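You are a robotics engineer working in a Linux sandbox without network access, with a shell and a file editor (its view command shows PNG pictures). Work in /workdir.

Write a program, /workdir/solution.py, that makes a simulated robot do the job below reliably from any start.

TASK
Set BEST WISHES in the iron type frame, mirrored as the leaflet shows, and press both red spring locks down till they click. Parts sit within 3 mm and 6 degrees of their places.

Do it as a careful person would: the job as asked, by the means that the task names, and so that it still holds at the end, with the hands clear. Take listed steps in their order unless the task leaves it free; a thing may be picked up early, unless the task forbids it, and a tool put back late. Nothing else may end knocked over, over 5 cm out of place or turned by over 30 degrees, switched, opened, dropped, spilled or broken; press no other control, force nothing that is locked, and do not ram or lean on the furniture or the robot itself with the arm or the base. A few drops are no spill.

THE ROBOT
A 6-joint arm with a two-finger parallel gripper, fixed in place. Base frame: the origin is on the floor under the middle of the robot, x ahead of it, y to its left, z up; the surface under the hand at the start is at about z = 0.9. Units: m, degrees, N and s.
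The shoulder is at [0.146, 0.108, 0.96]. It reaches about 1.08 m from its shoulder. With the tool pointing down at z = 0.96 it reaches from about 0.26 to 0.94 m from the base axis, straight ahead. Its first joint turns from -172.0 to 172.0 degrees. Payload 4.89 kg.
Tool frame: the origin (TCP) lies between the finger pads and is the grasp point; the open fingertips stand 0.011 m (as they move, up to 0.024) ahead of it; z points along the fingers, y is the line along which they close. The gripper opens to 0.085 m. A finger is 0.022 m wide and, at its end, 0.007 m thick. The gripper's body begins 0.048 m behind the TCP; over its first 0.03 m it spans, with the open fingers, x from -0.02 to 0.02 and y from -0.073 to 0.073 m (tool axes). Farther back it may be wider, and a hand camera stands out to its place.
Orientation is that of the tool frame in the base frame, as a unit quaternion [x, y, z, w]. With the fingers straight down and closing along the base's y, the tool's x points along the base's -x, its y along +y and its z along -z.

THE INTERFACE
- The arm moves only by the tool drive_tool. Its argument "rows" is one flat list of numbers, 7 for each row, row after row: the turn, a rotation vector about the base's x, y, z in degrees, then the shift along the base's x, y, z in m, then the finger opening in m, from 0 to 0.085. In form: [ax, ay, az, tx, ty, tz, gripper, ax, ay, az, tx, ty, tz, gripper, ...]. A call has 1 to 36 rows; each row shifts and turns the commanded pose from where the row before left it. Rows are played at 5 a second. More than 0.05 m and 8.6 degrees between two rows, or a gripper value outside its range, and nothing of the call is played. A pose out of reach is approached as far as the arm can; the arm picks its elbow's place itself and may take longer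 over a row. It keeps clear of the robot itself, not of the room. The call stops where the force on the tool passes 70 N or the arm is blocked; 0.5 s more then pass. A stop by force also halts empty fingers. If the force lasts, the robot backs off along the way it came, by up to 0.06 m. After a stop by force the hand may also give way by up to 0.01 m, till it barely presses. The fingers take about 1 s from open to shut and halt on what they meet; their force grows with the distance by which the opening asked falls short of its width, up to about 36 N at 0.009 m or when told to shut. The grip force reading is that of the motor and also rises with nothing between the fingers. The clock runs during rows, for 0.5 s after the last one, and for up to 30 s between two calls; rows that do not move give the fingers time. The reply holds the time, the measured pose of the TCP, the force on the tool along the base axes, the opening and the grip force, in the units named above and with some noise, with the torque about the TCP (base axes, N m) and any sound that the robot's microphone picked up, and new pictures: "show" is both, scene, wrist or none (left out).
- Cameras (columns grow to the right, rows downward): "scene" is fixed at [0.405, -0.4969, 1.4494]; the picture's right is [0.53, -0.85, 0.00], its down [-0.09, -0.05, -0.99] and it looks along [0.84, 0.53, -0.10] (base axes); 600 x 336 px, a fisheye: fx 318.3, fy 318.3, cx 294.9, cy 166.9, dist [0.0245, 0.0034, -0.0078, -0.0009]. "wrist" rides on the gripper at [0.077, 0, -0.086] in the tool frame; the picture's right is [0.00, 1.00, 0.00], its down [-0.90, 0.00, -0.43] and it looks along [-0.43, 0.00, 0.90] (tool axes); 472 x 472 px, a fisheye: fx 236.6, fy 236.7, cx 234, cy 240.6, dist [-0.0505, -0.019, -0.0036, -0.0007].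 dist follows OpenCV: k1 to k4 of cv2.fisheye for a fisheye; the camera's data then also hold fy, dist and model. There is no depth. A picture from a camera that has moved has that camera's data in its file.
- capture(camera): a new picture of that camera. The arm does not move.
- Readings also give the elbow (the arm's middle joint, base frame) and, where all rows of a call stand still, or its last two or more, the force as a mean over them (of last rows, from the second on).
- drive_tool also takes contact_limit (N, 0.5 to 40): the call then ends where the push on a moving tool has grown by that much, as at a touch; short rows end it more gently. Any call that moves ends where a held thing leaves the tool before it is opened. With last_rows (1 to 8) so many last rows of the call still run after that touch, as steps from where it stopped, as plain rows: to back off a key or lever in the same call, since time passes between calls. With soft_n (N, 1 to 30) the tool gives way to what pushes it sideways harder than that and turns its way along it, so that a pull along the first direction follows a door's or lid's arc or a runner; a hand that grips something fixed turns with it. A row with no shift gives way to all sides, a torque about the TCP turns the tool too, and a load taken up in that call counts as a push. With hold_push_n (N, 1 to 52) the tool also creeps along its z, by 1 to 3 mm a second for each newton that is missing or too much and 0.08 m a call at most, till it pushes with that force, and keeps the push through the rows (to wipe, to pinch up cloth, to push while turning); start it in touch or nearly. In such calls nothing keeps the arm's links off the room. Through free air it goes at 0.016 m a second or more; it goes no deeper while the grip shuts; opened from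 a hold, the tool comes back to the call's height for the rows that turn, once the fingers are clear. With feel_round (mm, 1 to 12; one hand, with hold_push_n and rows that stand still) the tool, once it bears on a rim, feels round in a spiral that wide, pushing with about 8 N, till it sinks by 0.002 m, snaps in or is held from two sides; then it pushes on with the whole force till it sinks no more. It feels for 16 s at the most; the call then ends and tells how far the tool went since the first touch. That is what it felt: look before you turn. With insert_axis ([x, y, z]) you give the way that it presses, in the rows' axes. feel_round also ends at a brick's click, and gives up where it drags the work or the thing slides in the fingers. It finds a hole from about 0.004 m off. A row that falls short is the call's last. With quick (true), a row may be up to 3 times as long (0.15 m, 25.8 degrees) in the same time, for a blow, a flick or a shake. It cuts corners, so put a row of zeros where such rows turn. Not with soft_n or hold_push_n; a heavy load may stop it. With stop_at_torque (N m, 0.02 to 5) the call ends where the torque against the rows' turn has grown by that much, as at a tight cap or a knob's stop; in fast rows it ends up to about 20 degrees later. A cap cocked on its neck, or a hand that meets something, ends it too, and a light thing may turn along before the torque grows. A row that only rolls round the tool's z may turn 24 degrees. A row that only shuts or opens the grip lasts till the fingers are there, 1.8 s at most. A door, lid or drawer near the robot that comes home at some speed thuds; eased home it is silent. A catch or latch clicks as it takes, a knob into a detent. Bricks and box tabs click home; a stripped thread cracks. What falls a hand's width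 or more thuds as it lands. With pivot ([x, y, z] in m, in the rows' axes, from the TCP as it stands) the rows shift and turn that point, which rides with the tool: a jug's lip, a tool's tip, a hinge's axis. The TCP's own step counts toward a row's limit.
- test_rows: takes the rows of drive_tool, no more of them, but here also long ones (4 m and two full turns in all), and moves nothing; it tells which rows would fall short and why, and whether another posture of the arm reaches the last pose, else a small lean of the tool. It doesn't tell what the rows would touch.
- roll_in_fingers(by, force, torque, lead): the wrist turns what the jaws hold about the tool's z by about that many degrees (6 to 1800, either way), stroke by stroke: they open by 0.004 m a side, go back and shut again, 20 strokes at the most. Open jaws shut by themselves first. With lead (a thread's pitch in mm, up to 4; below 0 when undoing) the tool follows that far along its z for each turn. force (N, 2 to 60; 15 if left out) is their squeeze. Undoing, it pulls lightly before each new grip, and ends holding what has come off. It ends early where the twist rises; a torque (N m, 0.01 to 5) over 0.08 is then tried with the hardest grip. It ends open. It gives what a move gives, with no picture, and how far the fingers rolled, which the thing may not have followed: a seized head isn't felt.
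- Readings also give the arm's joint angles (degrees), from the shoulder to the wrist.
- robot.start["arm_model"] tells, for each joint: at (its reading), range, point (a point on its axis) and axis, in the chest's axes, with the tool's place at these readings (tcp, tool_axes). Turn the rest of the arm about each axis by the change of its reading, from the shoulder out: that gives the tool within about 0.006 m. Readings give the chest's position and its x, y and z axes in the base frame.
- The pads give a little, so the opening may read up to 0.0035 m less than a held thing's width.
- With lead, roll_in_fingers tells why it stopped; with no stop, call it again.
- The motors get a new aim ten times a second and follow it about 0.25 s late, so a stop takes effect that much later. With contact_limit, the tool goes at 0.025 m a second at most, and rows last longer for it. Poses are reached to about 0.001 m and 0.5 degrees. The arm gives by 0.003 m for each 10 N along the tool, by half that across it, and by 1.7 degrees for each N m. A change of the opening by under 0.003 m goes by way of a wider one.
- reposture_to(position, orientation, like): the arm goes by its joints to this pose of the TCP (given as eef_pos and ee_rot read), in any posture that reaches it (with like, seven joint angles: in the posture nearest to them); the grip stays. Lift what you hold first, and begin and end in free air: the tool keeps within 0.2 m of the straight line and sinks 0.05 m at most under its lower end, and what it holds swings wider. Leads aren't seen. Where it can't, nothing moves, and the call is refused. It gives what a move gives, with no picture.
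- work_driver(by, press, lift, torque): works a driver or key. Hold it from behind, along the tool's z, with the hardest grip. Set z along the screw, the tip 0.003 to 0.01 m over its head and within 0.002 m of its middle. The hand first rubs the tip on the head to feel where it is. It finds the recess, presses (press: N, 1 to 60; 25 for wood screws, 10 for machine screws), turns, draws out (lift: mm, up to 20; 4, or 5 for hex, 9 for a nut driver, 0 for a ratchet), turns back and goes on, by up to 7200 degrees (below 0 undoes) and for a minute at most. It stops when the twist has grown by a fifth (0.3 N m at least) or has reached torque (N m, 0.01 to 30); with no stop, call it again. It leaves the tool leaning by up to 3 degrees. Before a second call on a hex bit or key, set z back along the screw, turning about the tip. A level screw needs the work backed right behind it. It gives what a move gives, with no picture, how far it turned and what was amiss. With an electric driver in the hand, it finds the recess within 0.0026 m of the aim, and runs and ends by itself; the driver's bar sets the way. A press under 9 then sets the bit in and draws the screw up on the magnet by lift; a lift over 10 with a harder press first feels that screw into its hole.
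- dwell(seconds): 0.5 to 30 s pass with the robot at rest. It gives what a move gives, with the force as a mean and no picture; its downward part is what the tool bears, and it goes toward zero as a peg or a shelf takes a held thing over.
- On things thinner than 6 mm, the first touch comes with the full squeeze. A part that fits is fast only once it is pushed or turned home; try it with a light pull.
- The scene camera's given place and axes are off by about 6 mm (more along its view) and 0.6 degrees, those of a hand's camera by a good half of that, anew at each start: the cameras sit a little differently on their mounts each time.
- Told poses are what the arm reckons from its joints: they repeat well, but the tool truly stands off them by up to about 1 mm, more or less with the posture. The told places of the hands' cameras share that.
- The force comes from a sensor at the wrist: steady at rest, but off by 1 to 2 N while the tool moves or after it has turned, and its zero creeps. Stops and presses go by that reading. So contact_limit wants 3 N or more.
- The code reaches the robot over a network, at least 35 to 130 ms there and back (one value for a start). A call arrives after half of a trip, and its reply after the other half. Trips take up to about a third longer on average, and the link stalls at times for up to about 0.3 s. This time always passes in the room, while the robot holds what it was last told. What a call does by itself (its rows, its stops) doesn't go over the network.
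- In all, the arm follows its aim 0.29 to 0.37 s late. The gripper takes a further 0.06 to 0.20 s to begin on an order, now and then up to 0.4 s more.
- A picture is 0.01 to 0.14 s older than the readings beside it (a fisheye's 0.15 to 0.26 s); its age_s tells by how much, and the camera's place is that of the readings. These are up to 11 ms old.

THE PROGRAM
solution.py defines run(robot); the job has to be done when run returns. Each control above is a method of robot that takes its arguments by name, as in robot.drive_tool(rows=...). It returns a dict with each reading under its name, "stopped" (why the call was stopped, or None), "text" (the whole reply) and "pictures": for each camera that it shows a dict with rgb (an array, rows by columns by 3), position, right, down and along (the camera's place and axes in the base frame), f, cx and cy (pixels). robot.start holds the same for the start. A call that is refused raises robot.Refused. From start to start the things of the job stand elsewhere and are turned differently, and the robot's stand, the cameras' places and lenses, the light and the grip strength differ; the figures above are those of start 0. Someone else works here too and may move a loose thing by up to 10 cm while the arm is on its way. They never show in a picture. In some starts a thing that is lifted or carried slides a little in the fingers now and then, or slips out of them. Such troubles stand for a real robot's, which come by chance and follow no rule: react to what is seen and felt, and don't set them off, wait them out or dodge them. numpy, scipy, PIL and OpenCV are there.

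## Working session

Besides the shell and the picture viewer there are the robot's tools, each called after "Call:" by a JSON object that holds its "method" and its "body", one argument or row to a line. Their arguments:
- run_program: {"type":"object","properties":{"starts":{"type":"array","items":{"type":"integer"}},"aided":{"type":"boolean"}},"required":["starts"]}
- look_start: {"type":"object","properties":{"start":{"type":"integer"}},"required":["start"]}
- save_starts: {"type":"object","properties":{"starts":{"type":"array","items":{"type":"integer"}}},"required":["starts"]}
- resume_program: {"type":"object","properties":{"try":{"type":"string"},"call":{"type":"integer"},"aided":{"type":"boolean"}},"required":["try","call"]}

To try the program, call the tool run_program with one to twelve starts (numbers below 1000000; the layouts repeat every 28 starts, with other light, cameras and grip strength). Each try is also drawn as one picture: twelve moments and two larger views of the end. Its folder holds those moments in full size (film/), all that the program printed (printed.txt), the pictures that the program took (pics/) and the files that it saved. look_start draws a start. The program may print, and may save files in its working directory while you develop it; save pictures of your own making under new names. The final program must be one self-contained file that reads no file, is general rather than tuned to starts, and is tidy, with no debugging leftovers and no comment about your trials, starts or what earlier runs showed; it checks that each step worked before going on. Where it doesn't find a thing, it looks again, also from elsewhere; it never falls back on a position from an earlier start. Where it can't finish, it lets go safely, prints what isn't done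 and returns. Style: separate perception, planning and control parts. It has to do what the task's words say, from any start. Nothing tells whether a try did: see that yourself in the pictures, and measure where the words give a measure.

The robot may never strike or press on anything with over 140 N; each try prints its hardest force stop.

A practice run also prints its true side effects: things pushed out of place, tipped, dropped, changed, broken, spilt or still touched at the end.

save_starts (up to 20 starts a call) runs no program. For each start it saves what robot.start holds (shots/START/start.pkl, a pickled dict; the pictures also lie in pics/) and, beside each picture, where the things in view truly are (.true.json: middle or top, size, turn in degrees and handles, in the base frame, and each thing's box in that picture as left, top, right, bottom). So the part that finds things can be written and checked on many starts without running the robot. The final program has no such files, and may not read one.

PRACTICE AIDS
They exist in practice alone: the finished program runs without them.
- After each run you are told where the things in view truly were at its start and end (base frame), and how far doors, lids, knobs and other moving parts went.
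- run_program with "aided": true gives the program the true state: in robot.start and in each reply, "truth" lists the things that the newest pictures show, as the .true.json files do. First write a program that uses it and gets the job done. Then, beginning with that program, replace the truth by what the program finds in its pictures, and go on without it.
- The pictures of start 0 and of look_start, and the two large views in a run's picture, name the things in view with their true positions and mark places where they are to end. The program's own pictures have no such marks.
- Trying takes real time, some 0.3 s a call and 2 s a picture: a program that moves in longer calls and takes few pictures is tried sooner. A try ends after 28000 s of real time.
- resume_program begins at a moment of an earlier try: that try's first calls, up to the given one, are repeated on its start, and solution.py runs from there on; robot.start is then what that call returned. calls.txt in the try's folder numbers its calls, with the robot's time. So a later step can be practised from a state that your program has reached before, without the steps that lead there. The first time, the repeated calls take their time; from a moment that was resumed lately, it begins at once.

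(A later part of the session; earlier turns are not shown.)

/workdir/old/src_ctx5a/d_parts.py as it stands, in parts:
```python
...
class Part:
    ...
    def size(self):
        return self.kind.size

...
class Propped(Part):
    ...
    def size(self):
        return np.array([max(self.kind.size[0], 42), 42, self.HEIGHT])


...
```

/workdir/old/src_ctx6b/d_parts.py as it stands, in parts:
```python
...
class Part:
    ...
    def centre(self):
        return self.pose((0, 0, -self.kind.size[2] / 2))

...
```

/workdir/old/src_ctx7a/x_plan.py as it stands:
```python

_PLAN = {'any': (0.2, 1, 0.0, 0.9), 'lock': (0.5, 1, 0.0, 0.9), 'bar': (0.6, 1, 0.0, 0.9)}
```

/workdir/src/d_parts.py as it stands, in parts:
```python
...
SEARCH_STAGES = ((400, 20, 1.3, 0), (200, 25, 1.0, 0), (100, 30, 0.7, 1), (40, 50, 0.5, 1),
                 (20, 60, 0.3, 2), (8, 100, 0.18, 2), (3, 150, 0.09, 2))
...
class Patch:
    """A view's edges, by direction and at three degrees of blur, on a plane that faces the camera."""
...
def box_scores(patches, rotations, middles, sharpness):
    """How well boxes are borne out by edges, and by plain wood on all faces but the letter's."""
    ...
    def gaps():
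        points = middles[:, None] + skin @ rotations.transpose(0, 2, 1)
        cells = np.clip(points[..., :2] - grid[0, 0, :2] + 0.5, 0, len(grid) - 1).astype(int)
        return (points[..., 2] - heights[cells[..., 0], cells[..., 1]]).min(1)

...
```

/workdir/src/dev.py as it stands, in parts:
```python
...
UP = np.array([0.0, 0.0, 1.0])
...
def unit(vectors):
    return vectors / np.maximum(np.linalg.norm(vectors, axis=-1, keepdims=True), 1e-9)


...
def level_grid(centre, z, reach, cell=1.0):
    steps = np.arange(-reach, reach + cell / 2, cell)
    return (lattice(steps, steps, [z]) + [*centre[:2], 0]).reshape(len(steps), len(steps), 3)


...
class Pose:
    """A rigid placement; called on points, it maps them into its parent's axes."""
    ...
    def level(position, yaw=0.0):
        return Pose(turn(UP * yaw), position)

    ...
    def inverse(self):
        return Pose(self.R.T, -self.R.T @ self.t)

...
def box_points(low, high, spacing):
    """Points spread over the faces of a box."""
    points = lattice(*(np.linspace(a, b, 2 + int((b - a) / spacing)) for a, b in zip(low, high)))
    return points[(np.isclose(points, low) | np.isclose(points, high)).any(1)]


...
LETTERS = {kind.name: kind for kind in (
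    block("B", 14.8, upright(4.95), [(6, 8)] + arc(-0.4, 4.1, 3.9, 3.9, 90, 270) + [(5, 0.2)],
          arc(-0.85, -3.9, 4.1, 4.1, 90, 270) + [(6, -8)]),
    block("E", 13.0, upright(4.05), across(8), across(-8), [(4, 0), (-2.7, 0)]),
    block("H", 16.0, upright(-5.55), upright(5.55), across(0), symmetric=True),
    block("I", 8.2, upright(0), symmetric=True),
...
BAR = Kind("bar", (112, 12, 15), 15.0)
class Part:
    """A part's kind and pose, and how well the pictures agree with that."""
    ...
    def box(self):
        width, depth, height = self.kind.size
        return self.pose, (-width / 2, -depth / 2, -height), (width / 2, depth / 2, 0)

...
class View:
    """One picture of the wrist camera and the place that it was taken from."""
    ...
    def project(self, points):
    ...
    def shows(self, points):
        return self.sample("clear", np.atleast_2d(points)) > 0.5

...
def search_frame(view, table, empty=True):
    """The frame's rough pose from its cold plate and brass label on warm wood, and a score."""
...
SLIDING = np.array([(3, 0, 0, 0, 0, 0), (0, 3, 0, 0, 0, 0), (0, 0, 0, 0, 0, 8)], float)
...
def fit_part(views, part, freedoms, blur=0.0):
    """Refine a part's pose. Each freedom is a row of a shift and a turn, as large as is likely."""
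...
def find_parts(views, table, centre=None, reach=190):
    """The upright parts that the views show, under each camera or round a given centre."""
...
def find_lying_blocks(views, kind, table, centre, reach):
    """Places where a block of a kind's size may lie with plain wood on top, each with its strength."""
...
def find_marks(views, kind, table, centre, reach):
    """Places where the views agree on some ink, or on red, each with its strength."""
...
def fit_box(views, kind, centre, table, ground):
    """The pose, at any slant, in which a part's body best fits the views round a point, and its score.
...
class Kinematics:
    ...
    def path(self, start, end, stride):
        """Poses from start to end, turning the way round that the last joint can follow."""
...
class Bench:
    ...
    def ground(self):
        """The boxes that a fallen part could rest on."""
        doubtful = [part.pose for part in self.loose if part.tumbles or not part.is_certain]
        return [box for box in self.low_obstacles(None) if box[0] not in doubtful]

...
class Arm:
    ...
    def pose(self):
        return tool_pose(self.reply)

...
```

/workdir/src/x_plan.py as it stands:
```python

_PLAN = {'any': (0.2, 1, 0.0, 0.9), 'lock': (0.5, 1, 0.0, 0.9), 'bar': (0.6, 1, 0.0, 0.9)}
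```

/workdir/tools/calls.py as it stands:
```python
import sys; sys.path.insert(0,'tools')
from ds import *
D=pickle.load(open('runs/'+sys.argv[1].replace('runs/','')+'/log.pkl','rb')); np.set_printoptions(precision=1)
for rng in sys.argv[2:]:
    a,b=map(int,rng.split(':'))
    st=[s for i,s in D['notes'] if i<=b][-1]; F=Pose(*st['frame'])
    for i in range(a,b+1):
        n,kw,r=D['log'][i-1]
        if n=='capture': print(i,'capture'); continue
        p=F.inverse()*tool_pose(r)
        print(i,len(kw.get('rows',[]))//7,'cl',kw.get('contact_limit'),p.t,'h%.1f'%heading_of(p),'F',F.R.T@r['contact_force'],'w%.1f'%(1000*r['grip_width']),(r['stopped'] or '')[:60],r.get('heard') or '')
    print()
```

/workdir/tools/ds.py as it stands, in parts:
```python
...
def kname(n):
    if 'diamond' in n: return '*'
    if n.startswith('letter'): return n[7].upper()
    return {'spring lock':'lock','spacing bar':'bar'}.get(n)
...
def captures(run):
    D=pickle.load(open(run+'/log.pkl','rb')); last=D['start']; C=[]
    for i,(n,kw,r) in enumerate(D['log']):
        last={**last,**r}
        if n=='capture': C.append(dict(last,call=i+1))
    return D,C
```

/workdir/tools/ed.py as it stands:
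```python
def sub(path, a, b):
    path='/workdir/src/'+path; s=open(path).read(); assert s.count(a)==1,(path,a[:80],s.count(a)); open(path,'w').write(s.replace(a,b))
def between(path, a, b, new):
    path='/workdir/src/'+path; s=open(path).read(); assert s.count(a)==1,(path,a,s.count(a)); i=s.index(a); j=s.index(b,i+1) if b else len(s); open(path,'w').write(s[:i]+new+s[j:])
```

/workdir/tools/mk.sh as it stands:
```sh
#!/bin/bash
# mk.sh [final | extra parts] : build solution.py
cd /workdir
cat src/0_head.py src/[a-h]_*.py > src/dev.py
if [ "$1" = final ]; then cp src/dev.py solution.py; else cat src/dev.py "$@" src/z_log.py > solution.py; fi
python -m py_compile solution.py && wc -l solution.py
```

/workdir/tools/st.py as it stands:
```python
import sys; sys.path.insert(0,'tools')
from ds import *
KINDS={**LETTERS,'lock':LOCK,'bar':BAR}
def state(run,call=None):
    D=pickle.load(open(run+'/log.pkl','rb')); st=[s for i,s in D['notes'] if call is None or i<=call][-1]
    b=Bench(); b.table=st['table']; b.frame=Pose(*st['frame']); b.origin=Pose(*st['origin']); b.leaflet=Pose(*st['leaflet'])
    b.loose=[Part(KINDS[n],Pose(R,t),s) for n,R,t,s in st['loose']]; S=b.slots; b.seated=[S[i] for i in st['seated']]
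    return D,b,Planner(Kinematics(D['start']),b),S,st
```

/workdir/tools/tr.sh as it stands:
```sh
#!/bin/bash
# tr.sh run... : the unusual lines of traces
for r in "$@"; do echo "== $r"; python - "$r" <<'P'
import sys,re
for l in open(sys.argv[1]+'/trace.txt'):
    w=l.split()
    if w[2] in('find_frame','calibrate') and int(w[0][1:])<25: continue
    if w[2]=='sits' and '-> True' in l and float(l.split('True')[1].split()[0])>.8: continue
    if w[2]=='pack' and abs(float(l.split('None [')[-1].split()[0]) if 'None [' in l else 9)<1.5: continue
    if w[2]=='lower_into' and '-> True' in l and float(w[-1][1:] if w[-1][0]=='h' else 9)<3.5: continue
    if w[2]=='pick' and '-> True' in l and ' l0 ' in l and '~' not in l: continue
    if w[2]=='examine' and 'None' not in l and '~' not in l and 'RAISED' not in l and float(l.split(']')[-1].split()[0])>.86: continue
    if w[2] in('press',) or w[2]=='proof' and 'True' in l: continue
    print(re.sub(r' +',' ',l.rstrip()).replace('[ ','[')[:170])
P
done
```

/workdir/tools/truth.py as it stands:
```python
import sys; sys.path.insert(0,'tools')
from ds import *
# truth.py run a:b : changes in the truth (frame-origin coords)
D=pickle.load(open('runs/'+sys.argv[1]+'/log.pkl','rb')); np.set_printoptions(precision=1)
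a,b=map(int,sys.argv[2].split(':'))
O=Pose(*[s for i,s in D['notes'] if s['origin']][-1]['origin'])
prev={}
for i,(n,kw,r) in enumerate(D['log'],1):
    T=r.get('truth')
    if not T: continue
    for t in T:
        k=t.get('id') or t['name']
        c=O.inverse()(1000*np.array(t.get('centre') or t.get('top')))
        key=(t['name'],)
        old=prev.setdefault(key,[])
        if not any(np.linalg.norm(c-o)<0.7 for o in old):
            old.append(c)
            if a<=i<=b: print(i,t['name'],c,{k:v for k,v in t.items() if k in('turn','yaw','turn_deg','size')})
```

```bash
cd /workdir; cat src/c_frame.py | sed -n 1,110p; dmesg 2>/dev/null | tail -5; cat /sys/fs/cgroup/memory.events /sys/fs/cgroup/memory.max 2>/dev/null
```

```text
# ----------------------------------------------------------------------------
# Perception: pictures, the frame and the leaflet
# ----------------------------------------------------------------------------

def tool_pose(reply):
    return Pose(Rotation.from_quat(reply["ee_rot"]).as_matrix(), 1000 * np.array(reply["eef_pos"]))


def inkiness(light, warmth, size):
    """How much darker and colder than its surroundings each cell of a picture is."""
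    dark = cv2.morphologyEx(np.log(np.maximum(light, 4)), cv2.MORPH_BLACKHAT, np.ones((size, size)))
    cold = cv2.morphologyEx(cv2.GaussianBlur(warmth, (0, 0), 1), cv2.MORPH_BLACKHAT, np.ones((13, 13)))
    return np.sqrt(dark * cold)


class View:
    """One picture of the wrist camera and the place that it was taken from."""

    def __init__(self, reply, mount=None, screened=lambda eye, point: False):
        self.screened = screened
        self.picture = picture = reply["pictures"]["wrist"]
        self.tool = tool_pose(reply)
        self.opening = 1000 * reply["grip_width"]
        self.told_axes = np.array([picture[k] for k in ("right", "down", "along")], float).T
        self.rgb = np.asarray(picture["rgb"], np.float32)
        self.maps = {}
        told_offset = (1000 * np.array(picture["position"]) - self.tool.t) @ self.told_axes
        self.remount(np.r_[told_offset, 0, 0, 0] if mount is None else mount)

    def remount(self, mount):
        """Set the camera's offset from the TCP and its twist against its told axes."""
        self.mount = mount
        self.camera = Pose(self.told_axes, self.tool.t) * Pose(turn(mount[3:]), mount[:3])

    def project(self, points):
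        local = (np.asarray(points, float) - self.camera.t) @ self.camera.R
        radius = np.maximum(np.hypot(local[..., 0], local[..., 1]), 1e-9)
        angle = np.minimum(np.arctan2(radius, local[..., 2]), 1.3)
        (k1, k2, k3, k4), square = self.picture["dist"], angle * angle
        scale = angle * (1 + square * (k1 + square * (k2 + square * (k3 + square * k4)))) / radius
        return np.stack([self.picture["cx"] + self.picture["f"] * scale * local[..., 0],
                         self.picture["cy"] + self.picture["fy"] * scale * local[..., 1]], -1)

    def feature(self, name):
        if name not in self.maps:
            red, green, blue = np.moveaxis(self.rgb + 4, 2, 0)
            self.maps[name] = np.ascontiguousarray({
                "light": lambda: (red + green) / 2,
                "bare": lambda: red - 0.55 * blue,
                "ink": lambda: -np.log(np.maximum(red - 0.55 * blue, 1) + 8),
                "wood": lambda: red - blue,
                "warmth": lambda: np.log(red / blue),
                "red": lambda: red - green,
                "redness": lambda: np.log(red / green),
                "stain": self.stain,
                "blush": lambda: cv2.GaussianBlur(
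                    np.clip(self.feature("redness") - self.wood_redness - 0.08, 0, 0.3), (0, 0), 2),
                "clear": self.unmasked}[name](), np.float32)
        return self.maps[name]

    def wood_redness(self):
        wood = (self.feature("warmth") > 0.25) & (self.feature("clear") > 0.5)
        return float(np.median(self.feature("redness")[wood])) if wood.any() else 0.15

    def stain(self):
        """How near each pixel is to small, dark and cold marks, such as ink makes on wood."""
        ink = inkiness(self.feature("bare"), self.feature("warmth"), 9) * self.feature("clear")
        return cv2.GaussianBlur(cv2.dilate(np.minimum(ink, 0.6), np.ones((5, 5))), (0, 0), 2)

    def unmasked(self):
        """1 where the picture shows the room, 0 on the hand and outside the lens's circle."""
        mask = np.zeros(self.rgb.shape[:2], np.uint8)
        centre = int(self.picture["cx"]), int(self.picture["cy"])
        cv2.circle(mask, centre, min(mask.shape) // 2 - 10, 1, -1)
        for low, high in hand_boxes(self.opening)[:-2]:
            for ys in itertools.pairwise(np.linspace(low[1], high[1], 2 + int((high[1] - low[1]) / 20))):
                pixels = self.project(self.tool(lattice((low[0], high[0]), ys, (low[2], high[2]))))
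                cv2.fillConvexPoly(mask, cv2.convexHull(np.round(pixels).astype(np.int32)), 0)
        return mask

    def at_pixels(self, name, pixels):
        flat = pixels.reshape(-1, pixels.shape[-2], 2).astype(np.float32)
        method = cv2.INTER_NEAREST if name == "clear" else cv2.INTER_CUBIC
        return cv2.remap(self.feature(name), flat, None, method).reshape(pixels.shape[:-1])

    def sample(self, name, points):
        return self.at_pixels(name, self.project(points))

    def shows(self, points):
        return self.sample("clear", np.atleast_2d(points)) > 0.5

    def edges(self, name, points, along, outward, reach, sign=1):
        """Seek, across each modelled edge point, the steepest outward rise of a feature.

        Gives the pixels found, the picture's normals there and the slopes."""
        pixels = self.project(points)
        tangent = unit(self.project(points + 0.1 * along) - pixels)
        normal = tangent[:, ::-1] * [1, -1]
        normal *= np.sign(((self.project(points + 0.1 * outward) - pixels) * normal).sum(1))[:, None]
        steps = np.arange(-reach - 2, reach + 2.01, 0.25)
        line = pixels[:, None] + steps[:, None] * normal[:, None]
        profile = np.mean([self.at_pixels(name, line + side * tangent[:, None])
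                           for side in (-1.5, -0.5, 0.5, 1.5)], 0)
        slope = 4 * sign * ndimage.gaussian_filter1d(profile, 2.5, axis=1, order=1, mode="nearest")
        peak = 8 + slope[:, 8:-8].argmax(1)
        before, top, after = (slope[np.arange(len(peak)), peak + k] for k in (-1, 0, 1))
        bend = np.minimum(before - 2 * top + after, -1e-6)
```

```bash
cd /workdir; cat > tools/mem.py <<'E'
import sys; sys.path.insert(0,'tools')
from st import *
import tracemalloc, resource
def peak(name,f):
    tracemalloc.start(); t=time.process_time(); r=f(); p=tracemalloc.get_traced_memory(); tracemalloc.stop()
    print(name,'kept %.0f peak %.0f MB'%(p[0]/1e6,p[1]/1e6),'%.1fs'%(time.process_time()-t),'rss',resource.getrusage(0).ru_maxrss//1000); return r
run='runs/031_start41'; D,b,pl,S,st=state(run,85); _,C=captures(run)
print('rss',resource.getrusage(0).ru_maxrss//1000)
V=peak('views',lambda:[View(r,st['mount'],b.screens) for r in C if 73<r['call']<84]); c=b.origin((18,-90,0))
peak('find_parts',lambda:find_parts(V,b.table,c,170))
peak('marks',lambda:find_marks(V,BAR,b.table,c,170))
peak('fit_box bar',lambda:fit_box(V,BAR,b.origin((11,-98,12)),b.table,b.ground()))
peak('fit_box W',lambda:fit_box(V,LETTERS['W'],b.origin((11,-98,12)),b.table,b.ground()))
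V=peak('views',lambda:[View(r,st['mount'],b.screens) for r in C if 8<r['call']<62]); print(len(V))
peak('find_parts all',lambda:find_parts(V,b.table))
peak('marks all',lambda:find_marks(V,BAR,b.table,b.origin.t,480))
peak('lying all',lambda:find_lying_blocks(V,LETTERS['W'],b.table,b.origin.t,480))
peak('search_frame',lambda:search_frame(V[0],b.table,True))
E
python tools/mem.py
```

```text
rss 401
views kept 13 peak 13 MB 0.0s rss 414
find_parts kept 27 peak 41 MB 27.0s rss 467
marks kept 4 peak 31 MB 0.2s rss 488
fit_box bar kept 4 peak 1577 MB 5.6s rss 2047
fit_box W kept 0 peak 168 MB 1.9s rss 2047
views kept 70 peak 70 MB 0.0s rss 2047
26
find_parts all kept 120 peak 137 MB 150.0s rss 2047
marks all kept 23 peak 243 MB 10.5s rss 2047
lying all kept 23 peak 200 MB 47.1s rss 2047
search_frame kept 0 peak 7 MB 0.7s rss 2047
```

```bash
cd /workdir; python - <<'E'
import sys; sys.path.insert(0,'tools')
from ed import *
between('d_parts.py','''    count = round(2600 * kind.size.max())
''','''    for kept, variants, step, sharpness in SEARCH_STAGES:''','''    batches, count = [], 2600
    for _ in range(round(kind.size.max())):
        rotations = Rotation.from_quat(chance.normal(size=(count, 4))).as_matrix()
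        middles = np.c_[chance.normal(centre[:2], 9, (count, 2)),
                        chance.uniform(table + 3, heights[80:121, 80:121].max() + 24, count)]
        resting = abs(gaps() - 4) < 8
        rotations, middles = rotations[resting], middles[resting]
        batches.append((rotations, middles, box_scores(patches, rotations, middles, 0)))
    rotations, middles, scores = map(np.concatenate, zip(*batches))
''')
E
tools/mk.sh src/x_plan.py; cat > /tmp/m.py <<'E'
exec(open('tools/mem.py').read().split("peak('find_parts'")[0])
r=peak('fit_box bar',lambda:fit_box(V,BAR,b.origin((11,-98,12)),b.table,b.ground())); print(b.origin.inverse()(r[0].t),r[1])
peak('fit_box W',lambda:fit_box(V,LETTERS['W'],b.origin((11,-98,12)),b.table,b.ground()))
P=[Patch(v,BAR,c) for v in V[:3]]; print(box_scores(P,np.zeros((0,3,3)),np.zeros((0,3)),0))
E
python /tmp/m.py
```

```text
2047 solution.py
rss 401
views kept 13 peak 13 MB 0.0s rss 414
fit_box bar kept 18 peak 160 MB 6.4s rss 602
[ 12.05 -97.97  14.23] 0.9959968157553603
fit_box W kept 0 peak 64 MB 2.5s rss 602
[]
```

```bash
cd /workdir; tools/tr.sh runs/029_start14 | grep -v "examine_all_round" | cut -c1-150 | head -40; python tools/truth.py 029_start14 195:228 | head -40; python tools/calls.py 029_start14 199:208
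```

```text
== runs/029_start14
c60 t98 take_stock . -> None | **BEEHILOSSSTWbll cpu35
c73 t153 lower_into bar[0. 0. 20.5] 0.00 -> True h5.1
c77 t157 sits bar[0. 0. 20.5] 0.00 . -> True 0.77 [1.9 1. ] -0.6
c105 t201 ! None INJECTED: the held thing left the tool [75. 7.7 82.1]
c129 t268 examine T~[116.6 42. 7.1] 0.00 -10.1 -> T~[109.9 13.1 7.7] 0.92
c129 t268 search_round T . -> None T~[109.9 13.1 7.7] 0.92 | *BEEHILOSSSTWll cpu46
c142 t298 examine T~[109.9 13.1 7.7] 0.92 -133.5 -> T~[109.7 12.9 7.5] 0.91
c146 t308 pick G(T~[109.7 12.9 7.5] 0.91 h2 l-50 w21) -> True w20.8
c151 t318 put_down [-78. -120. 26.7] -> T[-60.9 -120. 12. ] 0.90
c183 t368 lower_into S[-14.6 16.9 24.5] 0.00 -> True h4.6
c224 t433 lower_into E[-1.1 16.9 24.5] 0.00 -> False h29.3
c229 t442 put_down [-73.9 -120. 39.2] -> E[-80. -120. 11.5] 0.90
c229 t442 put_aside -> E[-80. -120. 11.5] 0.90
c255 t484 lower_into E[-1.1 16.9 24.5] 0.00 -> True h8.0
c294 t546 lower_into B[12.8 16.9 24.5] 0.00 -> False h30.1
c299 t554 put_down [85.3 -120. 39.3] -> B[80. -120. 11.5] 0.90
c299 t554 put_aside -> B[80. -120. 11.5] 0.90
c342 t615 lower_into B[12.8 16.9 24.5] 0.00 -> False h29.5
c347 t623 put_down [-15.3 -120. 39.4] -> B[-20. -120. 11.5] 0.90
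c347 t623 put_aside -> B[-20. -120. 11.5] 0.90
c385 t677 lower_into B[12.8 16.9 24.5] 0.00 -> False h29.6
c390 t686 put_down [-15.9 -120. 38.9] -> B[-20. -120. 11.5] 0.90
c390 t686 put_aside -> B[-20. -120. 11.5] 0.90
c433 t746 lower_into B[12.8 16.9 24.5] 0.00 -> False h29.7
c438 t754 put_down [85.1 -120. 39.8] -> B[80. -120. 11.5] 0.90
c438 t754 put_aside -> B[80. -120. 11.5] 0.90
c477 t810 lower_into B[12.8 16.9 24.5] 0.00 -> False h28.9
c482 t818 put_down [84.1 -120. 39.4] -> B[80. -120. 11.5] 0.90
c482 t818 put_aside -> B[80. -120. 11.5] 0.90
c502 t846 lower_into B[12.8 16.9 24.5] 0.00 -> True h7.9
c563 t937 lower_into S[-44. -16.9 24.5] 0.00 -> False h29.8
c568 t945 put_down [-14.7 -120. 39.7] -> S[-20. -120. 11.5] 0.90
c568 t945 put_aside -> S[-20. -120. 11.5] 0.90
c602 t991 lower_into E[-30.6 -16.9 24.5] 0.00 -> True h3.8
c618 t1040 pick G(H[-194.9 76.4 15.5] 0.97 h-21 l-15 w16) -> True w16.0
c623 t1048 put_down [-75.3 -120. 35.7] -> H[-79.9 -120. 11.4] 0.90
c636 t1069 lower_into H[-16.1 -16.9 24.5] 0.00 -> True h4.1
c651 t1110 pick G(S[-251.6 172.1 11.5] 0.96 h120 l40 w14) -> True w14.0
c656 t1120 put_down [80. -130.9 31. ] -> S[80. -119.7 11. ] 0.90
196 letter e block [ 302.3 -153.8   11.5] {'size': [0.013, 0.021, 0.023], 'yaw': 15.0}
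197 letter e block [ 302.3 -153.8   35.5] {'size': [0.013, 0.021, 0.023], 'yaw': 15.0}
198 letter e block [-31.8   1.9  54.5] {'size': [0.013, 0.021, 0.023], 'yaw': -135.0}
200 letter e block [ 3.6 17.4 53.5] {'size': [0.013, 0.021, 0.023], 'yaw': -135.0}
201 letter e block [ 2.9 18.1 40.5] {'size': [0.013, 0.021, 0.023], 'yaw': -135.0}
202 letter e block [ 2.9 18.1 29.5] {'size': [0.013, 0.021, 0.023], 'yaw': -135.0}
203 spacing bar [ 3.6  0.4 25.5] {'size': [0.112, 0.012, 0.015], 'yaw': -135.0}
203 letter e block [ 2.2 17.4 53.5] {'size': [0.013, 0.021, 0.023], 'yaw': -135.0}
204 letter e block [ 2.9 18.1 53.5] {'size': [0.013, 0.021, 0.023], 'yaw': -135.0}
205 letter e block [ 3.6 18.8 40.5] {'size': [0.013, 0.021, 0.023], 'yaw': -135.0}
206 letter e block [ 3.6 17.4 30.5] {'size': [0.013, 0.021, 0.023], 'yaw': -135.0}
209 letter e block [ 2.9 16.7 40.5] {'size': [0.013, 0.021, 0.023], 'yaw': -135.0}
210 letter e block [ 3.6 17.4 40.5] {'size': [0.013, 0.021, 0.023], 'yaw': -135.0}
213 letter e block [ 2.9 18.1 54.5] {'size': [0.013, 0.021, 0.023], 'yaw': -135.0}
218 letter e block [ 4.4 19.5 40.5] {'size': [0.013, 0.021, 0.023], 'yaw': -135.0}
219 letter e block [ 3.6 18.8 34.5] {'size': [0.013, 0.021, 0.023], 'yaw': -135.0}
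220 letter e block [ 3.6 18.8 53.5] {'size': [0.013, 0.021, 0.023], 'yaw': -135.0}
221 letter e block [ 3.6 17.4 54.5] {'size': [0.013, 0.021, 0.023], 'yaw': -135.0}
222 letter e block [ 3.6 16.0 40.5] {'size': [0.013, 0.021, 0.023], 'yaw': -135.0}
223 spacing bar [ 3.6 -1.0 25.5] {'size': [0.112, 0.012, 0.015], 'yaw': -136.0}
223 letter e block [ 2.9 16.7 30.5] {'size': [0.013, 0.021, 0.023], 'yaw': -135.0}
224 letter e block [ 2.9 15.3 53.5] {'size': [0.013, 0.021, 0.023], 'yaw': -135.0}
225 letter e block [ -80.1 -119.6   23.5] {'size': [0.013, 0.021, 0.023], 'yaw': -135.0}
226 letter e block [ -80.1 -119.6   11.5] {'size': [0.013, 0.021, 0.023], 'yaw': -135.0}
199 capture
200 2 cl None [ 9.2 16.8 82.4] h-179.6 F [-0.4  1.5 -4.3] w20.8  
201 4 cl 6 [ 8.2 17.1 69.3] h179.9 F [0.8 0.1 0.7] w20.8  
202 8 cl 6 [ 8.4 16.9 58.4] h179.9 F [-0.6 -0.3  0.7] w20.8 stopped in row 8: the force on the tool changed by as much a 
203 1 cl None [ 8.3 16.9 82.2] h179.9 F [-0.5 -0.5 -0.4] w20.8  
204 2 cl None [ 8.8 17.5 82.2] h179.9 F [ 0.1 -0.9 -0.6] w20.8  
205 4 cl 6 [ 9.6 17.4 68.4] h179.9 F [-0.4  0.2  0.6] w20.8  
206 7 cl 6 [ 9.2 17.4 58.5] h179.9 F [0.0 0.1 0.8] w20.8 stopped in row 7: the force on the tool changed by as much a 
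207 1 cl None [ 9.2 17.2 82.1] h179.9 F [ 0.6  0.1 -0.8] w20.8  
208 2 cl None [ 9.2 17.2 82.0] h179.9 F [-0.1  0.2 -0.7] w20.8  
```

```bash
cd /workdir; tools/mk.sh
```

```text
2045 solution.py
```

Call:
{"method": "run_program", "body": {
  "starts": [6,15,38,35,36,37,39,40],
  "aided": true
}}

```text
start 6: the program ran to its end; ended at 802 s after 493 calls; force stops 0; side effects: none; picture: runs/032_start6/film.png
truly, at the start (base frame, m): spacing bar middle [0.54, -0.237, 0.907], turned -27.0 degrees; diamond block middle [0.828, -0.314, 0.912], turned -14.0 degrees; letter t block middle [0.53, -0.451, 0.916], turned -58.0 degrees; letter s block middle [0.835, -0.173, 0.916], turned 26.0 degrees; letter e block middle [0.451, -0.269, 0.912], turned 1.0 degrees; letter b block middle [0.759, -0.384, 0.912], turned -91.0 degrees; diamond block middle [0.709, -0.417, 0.912], turned 123.0 degrees; letter s block middle [1.012, -0.28, 0.912], turned 49.0 degrees; letter e block middle [0.397, -0.283, 0.912], turned -48.0 degrees; letter h block middle [0.652, -0.114, 0.912], turned 42.0 degrees; letter s block middle [0.409, -0.481, 0.912], turned -151.0 degrees; letter i block middle [0.606, -0.375, 0.912], turned -5.0 degrees; letter w block middle [0.641, -0.165, 0.912], turned 151.0 degrees; spring lock middle [0.739, 0.024, 0.91], turned 84.0 degrees; spring lock middle [0.594, -0.216, 0.91], turned -4.0 degrees; letter o block middle [0.506, -0.428, 0.916], turned -141.0 degrees
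truly, at the end (base frame, m): spacing bar middle [0.683, -0.286, 0.92], turned 45.0 degrees; diamond block middle [0.675, -0.318, 0.925], turned 45.0 degrees; letter t block middle [0.715, -0.278, 0.925], turned -135.0 degrees; letter s block middle [0.705, -0.288, 0.925], turned 45.0 degrees; letter e block middle [0.695, -0.297, 0.925], turned -135.0 degrees; letter b block middle [0.685, -0.307, 0.925], turned -135.0 degrees; diamond block middle [0.726, -0.268, 0.925], turned 45.0 degrees; letter s block middle [0.672, -0.273, 0.925], turned 45.0 degrees; letter e block middle [0.692, -0.253, 0.925], turned -135.0 degrees; letter h block middle [0.682, -0.263, 0.925], turned -135.0 degrees; letter s block middle [0.702, -0.243, 0.925], turned 45.0 degrees; letter i block middle [0.664, -0.281, 0.925], turned 45.0 degrees; letter w block middle [0.653, -0.292, 0.925], turned -135.0 degrees; spring lock middle [0.639, -0.305, 0.924], turned -135.0 degrees; spring lock middle [0.663, -0.329, 0.924], turned 45.0 degrees; iron type frame middle [0.683, -0.286, 0.911], turned -135.0 degrees
truly, parts that move: left stock cupboard door turns from 0 (shut) to 108 (open) degrees: 0 at the start, 0 to 0 on the way, 0 at the end
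The type is set and both locks have clicked.

start 15: the program ran to its end; ended at 645 s after 395 calls; force stops 0; side effects: none; picture: runs/032_start15/film.png
truly, at the start (base frame, m): spacing bar middle [0.443, -0.173, 0.907], turned -107.0 degrees; diamond block middle [0.587, -0.085, 0.912], turned 136.0 degrees; letter t block middle [0.483, -0.237, 0.916], turned -57.0 degrees; letter s block middle [0.886, -0.113, 0.916], turned -24.0 degrees; letter e block middle [0.64, -0.37, 0.916], turned 79.0 degrees; letter b block middle [0.859, 0.098, 0.912], turned -66.0 degrees; diamond block middle [0.424, -0.312, 0.912], turned 61.0 degrees; letter s block middle [0.936, -0.127, 0.916], turned -69.0 degrees; letter e block middle [0.501, -0.426, 0.912], turned -76.0 degrees; letter h block middle [0.859, -0.035, 0.916], turned -157.0 degrees; letter s block middle [0.611, -0.121, 0.912], turned -111.0 degrees; letter i block middle [0.745, -0.275, 0.912], turned 138.0 degrees; letter w block middle [0.595, -0.167, 0.912], turned 114.0 degrees; spring lock middle [0.707, -0.025, 0.91], turned -84.0 degrees; spring lock middle [0.698, 0.023, 0.91], turned -86.0 degrees; letter o block middle [0.528, -0.302, 0.916], turned -141.0 degrees
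truly, at the end (base frame, m): spacing bar middle [0.718, -0.18, 0.92], turned 45.0 degrees; diamond block middle [0.71, -0.212, 0.925], turned 45.0 degrees; letter t block middle [0.75, -0.172, 0.925], turned -135.0 degrees; letter s block middle [0.74, -0.182, 0.925], turned 45.0 degrees; letter e block middle [0.728, -0.146, 0.925], turned -135.0 degrees; letter b block middle [0.721, -0.202, 0.925], turned -135.0 degrees; diamond block middle [0.761, -0.161, 0.925], turned -135.0 degrees; letter s block middle [0.707, -0.167, 0.925], turned 45.0 degrees; letter e block middle [0.731, -0.191, 0.925], turned -135.0 degrees; letter h block middle [0.717, -0.156, 0.925], turned 45.0 degrees; letter s block middle [0.737, -0.137, 0.925], turned 45.0 degrees; letter i block middle [0.699, -0.175, 0.925], turned 45.0 degrees; letter w block middle [0.688, -0.186, 0.925], turned -135.0 degrees; spring lock middle [0.675, -0.199, 0.924], turned -135.0 degrees; spring lock middle [0.699, -0.223, 0.924], turned -135.0 degrees; iron type frame middle [0.718, -0.18, 0.911], turned -135.0 degrees
The type is set and both locks have clicked.

start 38: the program ran to its end; ended at 609 s after 383 calls; force stops 0; side effects: none; picture: runs/032_start38/film.png
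truly, at the start (base frame, m): spacing bar middle [0.661, 0.051, 0.907], turned -141.0 degrees; diamond block middle [0.788, 0.201, 0.916], turned 154.0 degrees; letter t block middle [0.487, 0.005, 0.912], turned -111.0 degrees; letter e block middle [0.605, -0.292, 0.916], turned -10.0 degrees; letter b block middle [0.706, 0.128, 0.912], turned -55.0 degrees; diamond block middle [0.793, -0.108, 0.912], turned 64.0 degrees; letter s block middle [0.928, 0.173, 0.912], turned 46.0 degrees; letter e block middle [0.519, -0.111, 0.916], turned 134.0 degrees; letter h block middle [0.891, 0.05, 0.916], turned 22.0 degrees; letter s block middle [0.856, -0.086, 0.912], turned 173.0 degrees; letter i block middle [0.375, -0.206, 0.912], turned -5.0 degrees; letter w block middle [0.556, 0.069, 0.912], turned 113.0 degrees; spring lock middle [0.753, -0.134, 0.91], turned -82.0 degrees; spring lock middle [0.555, -0.002, 0.91], turned -21.0 degrees
truly, at the end (base frame, m): spacing bar middle [0.718, -0.039, 0.92], turned -135.0 degrees; diamond block middle [0.761, -0.02, 0.925], turned 45.0 degrees; letter t block middle [0.75, -0.031, 0.925], turned -135.0 degrees; letter s block middle [0.737, 0.005, 0.925], turned -135.0 degrees; letter e block middle [0.731, -0.05, 0.925], turned -135.0 degrees; letter b block middle [0.721, -0.06, 0.925], turned -135.0 degrees; diamond block middle [0.71, -0.071, 0.925], turned -135.0 degrees; letter s block middle [0.706, -0.026, 0.925], turned -135.0 degrees; letter e block middle [0.727, -0.005, 0.925], turned -135.0 degrees; letter h block middle [0.717, -0.015, 0.925], turned -135.0 degrees; letter s block middle [0.74, -0.041, 0.925], turned -135.0 degrees; letter i block middle [0.699, -0.034, 0.925], turned -136.0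 degrees; letter w block middle [0.688, -0.045, 0.925], turned -136.0 degrees; spring lock middle [0.699, -0.082, 0.924], turned -135.0 degrees; spring lock middle [0.675, -0.058, 0.924], turned 45.0 degrees; iron type frame middle [0.718, -0.039, 0.911], turned -135.0 degrees
truly, parts that move: left stock cupboard door turns from 0 (shut) to 108 (open) degrees: 0 at the start, 0 to 0 on the way, 0 at the end
The type is set and both locks have clicked.

start 35: the program ran to its end; ended at 601 s after 369 calls; force stops 0; side effects: none; picture: runs/032_start35/film.png
truly, at the start (base frame, m): spacing bar middle [0.631, -0.089, 0.907], turned 18.0 degrees; diamond block middle [0.554, -0.055, 0.912], turned -101.0 degrees; letter t block middle [0.406, -0.313, 0.912], turned 163.0 degrees; letter s block middle [0.689, 0.086, 0.912], turned 157.0 degrees; letter e block middle [0.627, -0.367, 0.916], turned -179.0 degrees; letter b block middle [0.823, -0.266, 0.912], turned -138.0 degrees; diamond block middle [0.739, -0.32, 0.912], turned 159.0 degrees; letter s block middle [0.847, -0.207, 0.912], turned 11.0 degrees; letter e block middle [0.605, -0.391, 0.916], turned -134.0 degrees; letter h block middle [0.862, 0.099, 0.912], turned -117.0 degrees; letter s block middle [0.541, -0.428, 0.912], turned 35.0 degrees; letter i block middle [0.704, -0.355, 0.912], turned 9.0 degrees; letter w block middle [0.595, -0.032, 0.912], turned -105.0 degrees; spring lock middle [0.762, 0.133, 0.91], turned -72.0 degrees; spring lock middle [0.466, -0.152, 0.91], turned 177.0 degrees; letter o block middle [0.528, -0.302, 0.916], turned -141.0 degrees
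truly, at the end (base frame, m): spacing bar middle [0.718, -0.18, 0.92], turned 45.0 degrees; diamond block middle [0.71, -0.212, 0.925], turned -135.0 degrees; letter t block middle [0.75, -0.172, 0.925], turned -135.0 degrees; letter s block middle [0.74, -0.182, 0.925], turned -135.0 degrees; letter e block middle [0.727, -0.146, 0.925], turned -135.0 degrees; letter b block middle [0.721, -0.201, 0.925], turned -135.0 degrees; diamond block middle [0.761, -0.161, 0.925], turned 45.0 degrees; letter s block middle [0.737, -0.136, 0.925], turned -135.0 degrees; letter e block middle [0.73, -0.191, 0.925], turned -135.0 degrees; letter h block middle [0.718, -0.157, 0.925], turned 45.0 degrees; letter s block middle [0.707, -0.168, 0.925], turned -135.0 degrees; letter i block middle [0.699, -0.175, 0.925], turned 45.0 degrees; letter w block middle [0.688, -0.185, 0.925], turned -135.0 degrees; spring lock middle [0.699, -0.223, 0.924], turned -135.0 degrees; spring lock middle [0.675, -0.199, 0.924], turned -135.0 degrees; iron type frame middle [0.718, -0.18, 0.911], turned -135.0 degrees
The type is set and both locks have clicked.

start 36: the program ran to its end; ended at 686 s after 405 calls; force stops 0; side effects: none; picture: runs/032_start36/film.png
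truly, at the start (base frame, m): spacing bar middle [0.439, -0.121, 0.907], turned -40.0 degrees; diamond block middle [0.644, 0.137, 0.912], turned 98.0 degrees; letter t block middle [0.494, -0.102, 0.912], turned 31.0 degrees; letter s block middle [0.569, 0.037, 0.912], turned -48.0 degrees; letter e block middle [0.289, -0.208, 0.912], turned 90.0 degrees; letter b block middle [0.724, -0.011, 0.916], turned -4.0 degrees; diamond block middle [0.416, -0.411, 0.912], turned -86.0 degrees; letter s block middle [0.586, 0.111, 0.912], turned 119.0 degrees; letter e block middle [0.345, -0.152, 0.912], turned 63.0 degrees; letter h block middle [0.424, -0.052, 0.912], turned 139.0 degrees; letter s block middle [0.698, -0.255, 0.912], turned 133.0 degrees; letter i block middle [0.524, 0.028, 0.912], turned 113.0 degrees; letter w block middle [0.761, -0.05, 0.916], turned -84.0 degrees; spring lock middle [0.575, -0.03, 0.91], turned 105.0 degrees; spring lock middle [0.668, 0.192, 0.91], turned -176.0 degrees; iron type frame middle [0.612, -0.145, 0.911], turned -135.0 degrees
truly, at the end (base frame, m): spacing bar middle [0.612, -0.145, 0.92], turned 45.0 degrees; diamond block middle [0.655, -0.126, 0.925], turned -135.0 degrees; letter t block middle [0.644, -0.136, 0.925], turned -135.0 degrees; letter s block middle [0.634, -0.147, 0.925], turned 45.0 degrees; letter e block middle [0.622, -0.111, 0.925], turned -135.0 degrees; letter b block middle [0.615, -0.166, 0.925], turned -135.0 degrees; diamond block middle [0.604, -0.177, 0.925], turned 45.0 degrees; letter s block middle [0.631, -0.102, 0.925], turned -135.0 degrees; letter e block middle [0.625, -0.156, 0.925], turned -135.0 degrees; letter h block middle [0.612, -0.122, 0.925], turned -135.0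 degrees; letter s block middle [0.601, -0.132, 0.925], turned -135.0 degrees; letter i block middle [0.593, -0.14, 0.925], turned -135.0 degrees; letter w block middle [0.582, -0.15, 0.925], turned -135.0 degrees; spring lock middle [0.569, -0.164, 0.924], turned 45.0 degrees; spring lock middle [0.593, -0.188, 0.924], turned -135.0 degrees; iron type frame middle [0.612, -0.145, 0.911], turned -135.0 degrees
The type is set and both locks have clicked.

start 37: the program ran to its end; ended at 649 s after 395 calls; force stops 0; side effects: none; picture: runs/032_start37/film.png
truly, at the start (base frame, m): spacing bar middle [0.678, 0.073, 0.907], turned -145.0 degrees; diamond block middle [0.987, 0.012, 0.912], turned -33.0 degrees; letter t block middle [0.628, -0.212, 0.916], turned -59.0 degrees; letter s block middle [0.828, 0.273, 0.912], turned -163.0 degrees; letter e block middle [0.548, -0.291, 0.912], turned 177.0 degrees; letter b block middle [0.628, 0.003, 0.912], turned 129.0 degrees; diamond block middle [0.499, 0.025, 0.912], turned -70.0 degrees; letter s block middle [0.604, 0.068, 0.912], turned 166.0 degrees; letter e block middle [0.424, -0.218, 0.912], turned -152.0 degrees; letter h block middle [0.71, 0.185, 0.916], turned 75.0 degrees; letter s block middle [0.488, -0.026, 0.912], turned 115.0 degrees; letter i block middle [0.385, -0.162, 0.912], turned -6.0 degrees; letter w block middle [0.861, -0.07, 0.912], turned -131.0 degrees; spring lock middle [0.797, -0.134, 0.91], turned -59.0 degrees; spring lock middle [0.653, 0.142, 0.91], turned -70.0 degrees; letter o block middle [0.528, -0.161, 0.916], turned -141.0 degrees
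truly, at the end (base frame, m): spacing bar middle [0.718, -0.039, 0.92], turned -135.0 degrees; diamond block middle [0.71, -0.07, 0.925], turned 45.0 degrees; letter t block middle [0.75, -0.03, 0.925], turned -135.0 degrees; letter s block middle [0.74, -0.04, 0.925], turned 45.0 degrees; letter e block middle [0.728, -0.005, 0.925], turned -135.0 degrees; letter b block middle [0.721, -0.06, 0.925], turned -135.0 degrees; diamond block middle [0.761, -0.02, 0.925], turned 45.0 degrees; letter s block middle [0.706, -0.025, 0.925], turned -135.0 degrees; letter e block middle [0.731, -0.05, 0.925], turned -135.0 degrees; letter h block middle [0.718, -0.015, 0.925], turned -135.0 degrees; letter s block middle [0.737, 0.005, 0.925], turned -135.0 degrees; letter i block middle [0.699, -0.034, 0.925], turned -135.0 degrees; letter w block middle [0.689, -0.044, 0.925], turned -135.0 degrees; spring lock middle [0.699, -0.082, 0.924], turned 45.0 degrees; spring lock middle [0.675, -0.058, 0.924], turned -135.0 degrees; iron type frame middle [0.718, -0.039, 0.911], turned -135.0 degrees
The type is set and both locks have clicked.

start 39: the program ran to its end; ended at 552 s after 362 calls; force stops 0; side effects: none; picture: runs/032_start39/film.png
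truly, at the start (base frame, m): spacing bar middle [0.444, -0.143, 0.907], turned -60.0 degrees; diamond block middle [0.898, -0.17, 0.912], turned -33.0 degrees; letter t block middle [0.565, -0.034, 0.912], turned 91.0 degrees; letter s block middle [0.759, -0.23, 0.912], turned -76.0 degrees; letter e block middle [0.375, -0.441, 0.912], turned 88.0 degrees; letter b block middle [0.922, -0.131, 0.912], turned -141.0 degrees; diamond block middle [0.371, -0.279, 0.916], turned 68.0 degrees; letter s block middle [0.605, -0.083, 0.912], turned -132.0 degrees; letter e block middle [0.461, -0.232, 0.912], turned 142.0 degrees; letter h block middle [0.523, -0.102, 0.912], turned 63.0 degrees; letter s block middle [0.491, -0.423, 0.916], turned -144.0 degrees; letter i block middle [0.344, -0.213, 0.912], turned 1.0 degrees; letter w block middle [0.477, -0.089, 0.912], turned -133.0 degrees; spring lock middle [0.806, 0.011, 0.91], turned -113.0 degrees; spring lock middle [0.673, -0.346, 0.91], turned -169.0 degrees; type tray middle [0.735, -0.063, 0.905], turned -135.0 degrees
truly, at the end (base frame, m): spacing bar middle [0.612, -0.215, 0.92], turned 45.0 degrees; diamond block middle [0.604, -0.248, 0.925], turned 45.0 degrees; letter t block middle [0.644, -0.207, 0.925], turned -135.0 degrees; letter s block middle [0.601, -0.202, 0.925], turned 45.0 degrees; letter e block middle [0.625, -0.227, 0.925], turned -135.0 degrees; letter b block middle [0.615, -0.237, 0.925], turned -135.0 degrees; diamond block middle [0.655, -0.197, 0.925], turned -135.0 degrees; letter s block middle [0.634, -0.217, 0.925], turned 45.0 degrees; letter e block middle [0.622, -0.182, 0.925], turned -135.0 degrees; letter h block middle [0.611, -0.192, 0.925], turned -135.0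 degrees; letter s block middle [0.632, -0.173, 0.925], turned 45.0 degrees; letter i block middle [0.593, -0.21, 0.925], turned -135.0 degrees; letter w block middle [0.582, -0.221, 0.925], turned -135.0 degrees; spring lock middle [0.569, -0.235, 0.924], turned -135.0 degrees; spring lock middle [0.593, -0.259, 0.924], turned -135.0 degrees; iron type frame middle [0.612, -0.215, 0.911], turned -135.0 degrees
The type is set and both locks have clicked.

start 40: the program ran to its end; ended at 666 s after 386 calls; force stops 0; side effects: none; picture: runs/032_start40/film.png
truly, at the start (base frame, m): spacing bar middle [0.58, -0.09, 0.907], turned 142.0 degrees; diamond block middle [0.974, 0.015, 0.912], turned -66.0 degrees; letter t block middle [0.577, -0.418, 0.912], turned 8.0 degrees; letter s block middle [0.6, -0.053, 0.912], turned 116.0 degrees; letter e block middle [0.634, -0.338, 0.916], turned -100.0 degrees; letter b block middle [0.946, 0.046, 0.912], turned 70.0 degrees; diamond block middle [0.655, -0.433, 0.912], turned 76.0 degrees; letter s block middle [0.824, -0.263, 0.912], turned -89.0 degrees; letter e block middle [0.484, -0.146, 0.912], turned -90.0 degrees; letter h block middle [0.673, -0.042, 0.912], turned -146.0 degrees; letter s block middle [0.793, -0.283, 0.912], turned -132.0 degrees; letter i block middle [0.565, -0.332, 0.912], turned -146.0 degrees; letter w block middle [0.85, -0.049, 0.916], turned -54.0 degrees; spring lock middle [0.77, 0.145, 0.91], turned 96.0 degrees; spring lock middle [0.649, -0.099, 0.91], turned -127.0 degrees; letter o block middle [0.563, -0.267, 0.916], turned -141.0 degrees
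truly, at the end (base frame, m): spacing bar middle [0.754, -0.145, 0.92], turned -135.0 degrees; diamond block middle [0.745, -0.177, 0.925], turned 45.0 degrees; letter t block middle [0.786, -0.136, 0.925], turned -135.0 degrees; letter s block middle [0.775, -0.146, 0.925], turned -135.0 degrees; letter e block middle [0.763, -0.111, 0.925], turned -135.0 degrees; letter b block middle [0.756, -0.166, 0.925], turned -135.0 degrees; diamond block middle [0.796, -0.126, 0.925], turned -135.0 degrees; letter s block middle [0.742, -0.132, 0.925], turned 45.0 degrees; letter e block middle [0.766, -0.156, 0.925], turned -135.0 degrees; letter h block middle [0.753, -0.121, 0.925], turned 45.0 degrees; letter s block middle [0.772, -0.101, 0.925], turned 45.0 degrees; letter i block middle [0.735, -0.14, 0.925], turned 45.0 degrees; letter w block middle [0.724, -0.15, 0.925], turned -135.0 degrees; spring lock middle [0.71, -0.164, 0.924], turned 46.0 degrees; spring lock middle [0.734, -0.188, 0.924], turned 45.0 degrees; iron type frame middle [0.753, -0.145, 0.911], turned -135.0 degrees
The type is set and both locks have clicked.
```

```bash
cd /workdir; tools/tr.sh runs/032_start* | grep -v "snap\|take_stock" | cut -c1-150; cat > tools/sym.py <<'E'
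import sys; sys.path.insert(0,'tools')
from st import *
acc={}; sides={}
for run in sorted(glob.glob('runs/032_start*')):
    D,C=captures(run); N=dict(D['notes'])
    for r in C:
        st=N[r['call']]
        if not st['leaflet']: continue
        v=View(r,st['mount'])
        for t in r.get('truth',[]):
            k=kname(t['name'])
            if k not in('S','H','I','*','lock','E') or t.get('tilt',0)>3: continue
            c=1000*np.array(t['centre']); kind=KINDS[k]
            if np.linalg.norm(c-v.camera.t)>185 or c[2]>930: continue
            p=Part(kind,Pose.level(c+UP*kind.size[2]/2+UP*(st['table']-900),t['yaw']))
            if not v.shows(p.pose(box_points(*p.box[1:],30))).all(): continue
            q=fit_part([v],p,SLIDING)
            if q.score<0.88: continue
            g=q.pose(level_grid((0,0),-0.3,14,0.125)); im=np.stack([cv2.remap(np.ascontiguousarray(v.rgb[...,i]),v.project(g).astype(np.float32),None,cv2.INTER_CUBIC) for i in range(3)],-1)
            acc.setdefault(k,[]).append(im/im[40:-40,60:-60].mean())
            for j,(ax,s) in enumerate(((0,1),(0,-1),(1,1),(1,-1))):
                n=q.pose.R[:,ax]*s
                if unit(v.camera.t-c)@n>0.36 and c[2]<918:
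                    u=level_grid((0,0),0,14,0.125); P=np.zeros_like(u); P[...,ax]=s*kind.size[ax]/2; P[...,1-ax]=u[...,1]*s; P[...,2]=-u[...,0]-kind.size[2]/2
                    im=np.stack([cv2.remap(np.ascontiguousarray(v.rgb[...,i]),v.project(q.pose(P)).astype(np.float32),None,cv2.INTER_CUBIC) for i in range(3)],-1)
                    sides.setdefault((k,j),[]).append(im/im[60:-60,80:-80].mean())
rows=[]
for k,L in acc.items():
    m=np.mean(L,0); print(k,len(L),[len(sides.get((k,j),[])) for j in range(4)])
    rows.append(np.vstack([m*110,128+300*(m-m[::-1,::-1])]+[np.mean(sides[(k,j)],0)*110 if (k,j) in sides else m*0 for j in range(4)]))
cv2.imwrite('v/a.png',cv2.resize(np.clip(np.hstack(rows),0,255)[...,::-1].astype(np.uint8),None,fx=.7,fy=.7,interpolation=cv2.INTER_AREA))
E
python tools/sym.py
```

```text
== runs/032_start15
c66 t139 examine bar[189. -199.2 7.5] 0.90 -107.3 -> None
c78 t154 search_round bar . -> None | **BEEHILOSSSTWbll cpu5
c274 t462 pick G(S[-191.5 117.4 15.5] 0.93 h-114 l-15 w21) -> True w20.7
c279 t471 put_down [-20. -124.7 35.5] -> S[-20. -120.4 11.2] 0.90
== runs/032_start35
== runs/032_start36
c156 t262 examine B[-174.2 -15.4 15.5] 0.94 176.7 -> None
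c170 t292 search_round B . -> None | *BEHILOSSWll cpu7
c295 t501 examine_all_round L[-60.8 -187.3 15.5] 0.79 . -> None fit 0.62 cpu3
c295 t501 examine I[-60.1 -184.6 11.5] 0.96 112.2 -> None cpu5
c309 t534 search_round I . -> None | ILOWll cpu9
== runs/032_start37
c66 t139 examine I[177.8 -234. 15.5] 0.80 -44.9 -> None
c193 t346 examine_all_round *[-226.2 154.3 8.3] 0.80 . -> *[-226.2 154.3 8.3] 0.80 fit 0.71
c193 t346 examine *[-225.9 155.2 11.5] 0.88 148.2 -> *[-226.2 154.3 8.3] 0.80
c197 t354 pick G(*[-226.2 154.3 8.3] 0.80 h-78 l-15 w21) -> True w20.9
c202 t364 put_down [80. -124.7 35.5] -> *[80. -120.4 12.1] 0.90
c315 t532 sits I[9.9 -16.9 24.5] 0.00 . -> True 0.79 [0.2 0.6 0. ] -1.2
c319 t536 examine W[-79.3 124.5 11.5] 0.88 -130.4 -> W[-79. 124.6 11.5] 0.86
== runs/032_start38
c263 t432 pick G(S[-298.6 -0.8 11.5] 0.94 h2 l-15 w21) -> True w20.7
c268 t441 put_down [24.7 -120. 35.5] -> S[20.2 -120. 12.2] 0.90
== runs/032_start39
== runs/032_start40
c160 t280 pick G(B[-271. 1.8 11.5] 0.91 h-64 l-15 w15) -> True w15.1
c165 t288 put_down [-80. -124.7 35.7] -> B[-80. -120.1 11.5] 0.90
c193 t354 pick G(*[-268.4 44.5 11.5] 0.91 h-21 l-15 w15) -> True w15.1
c198 t362 put_down [-75.3 -120. 35.7] -> *[-80.4 -120. 10.7] 0.90
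c348 t607 lower_into lock[43.2 16.9 23.5] 0.00 -> True h4.6
== runs/032_start6
c252 t384 pick G(S[-236.4 229. 11.5] 0.95 h-86 l-30 w14) -> True w14.1
c258 t399 put_down [88.9 -120. 33.3] -> S[79.7 -120. 12.3] 0.90
c289 t452 examine_all_round L[119.5 6.4 11.5] 0.83 . -> L[119.5 6.4 11.5] 0.83 fit 0.61 cpu4
c289 t452 examine I[116.9 9.2 11.5] 0.91 175.0 -> L[119.5 6.4 11.5] 0.83 cpu5
c352 t535 search_all I . -> None | ILOWll cpu70
c364 t589 examine_all_round L[119.7 6.5 11.5] 0.82 . -> None fit 0.61
c364 t589 examine I[116.8 9.3 11.5] 0.91 174.8 -> None cpu4
c378 t621 search_round I . -> None | ILOWll cpu12
c425 t698 ! None stopped in row 1: the held thing left the tool; th [16.5 -115.6 61.6]
c425 t698 put_down [40. -125. 37.5] RAISED Slip()
c425 t698 put_aside RAISED Slip()
c438 t713 search_round lock . -> None | LOll cpu11
lock 163 [12, 22, 6, 9]
I 173 [17, 8, 8, 4]
S 603 [22, 16, 3, 0]
* 352 [7, 3, 3, 1]
H 191 [6, 6, 1, 2]
E 392 [11, 8, 2, 1]
```

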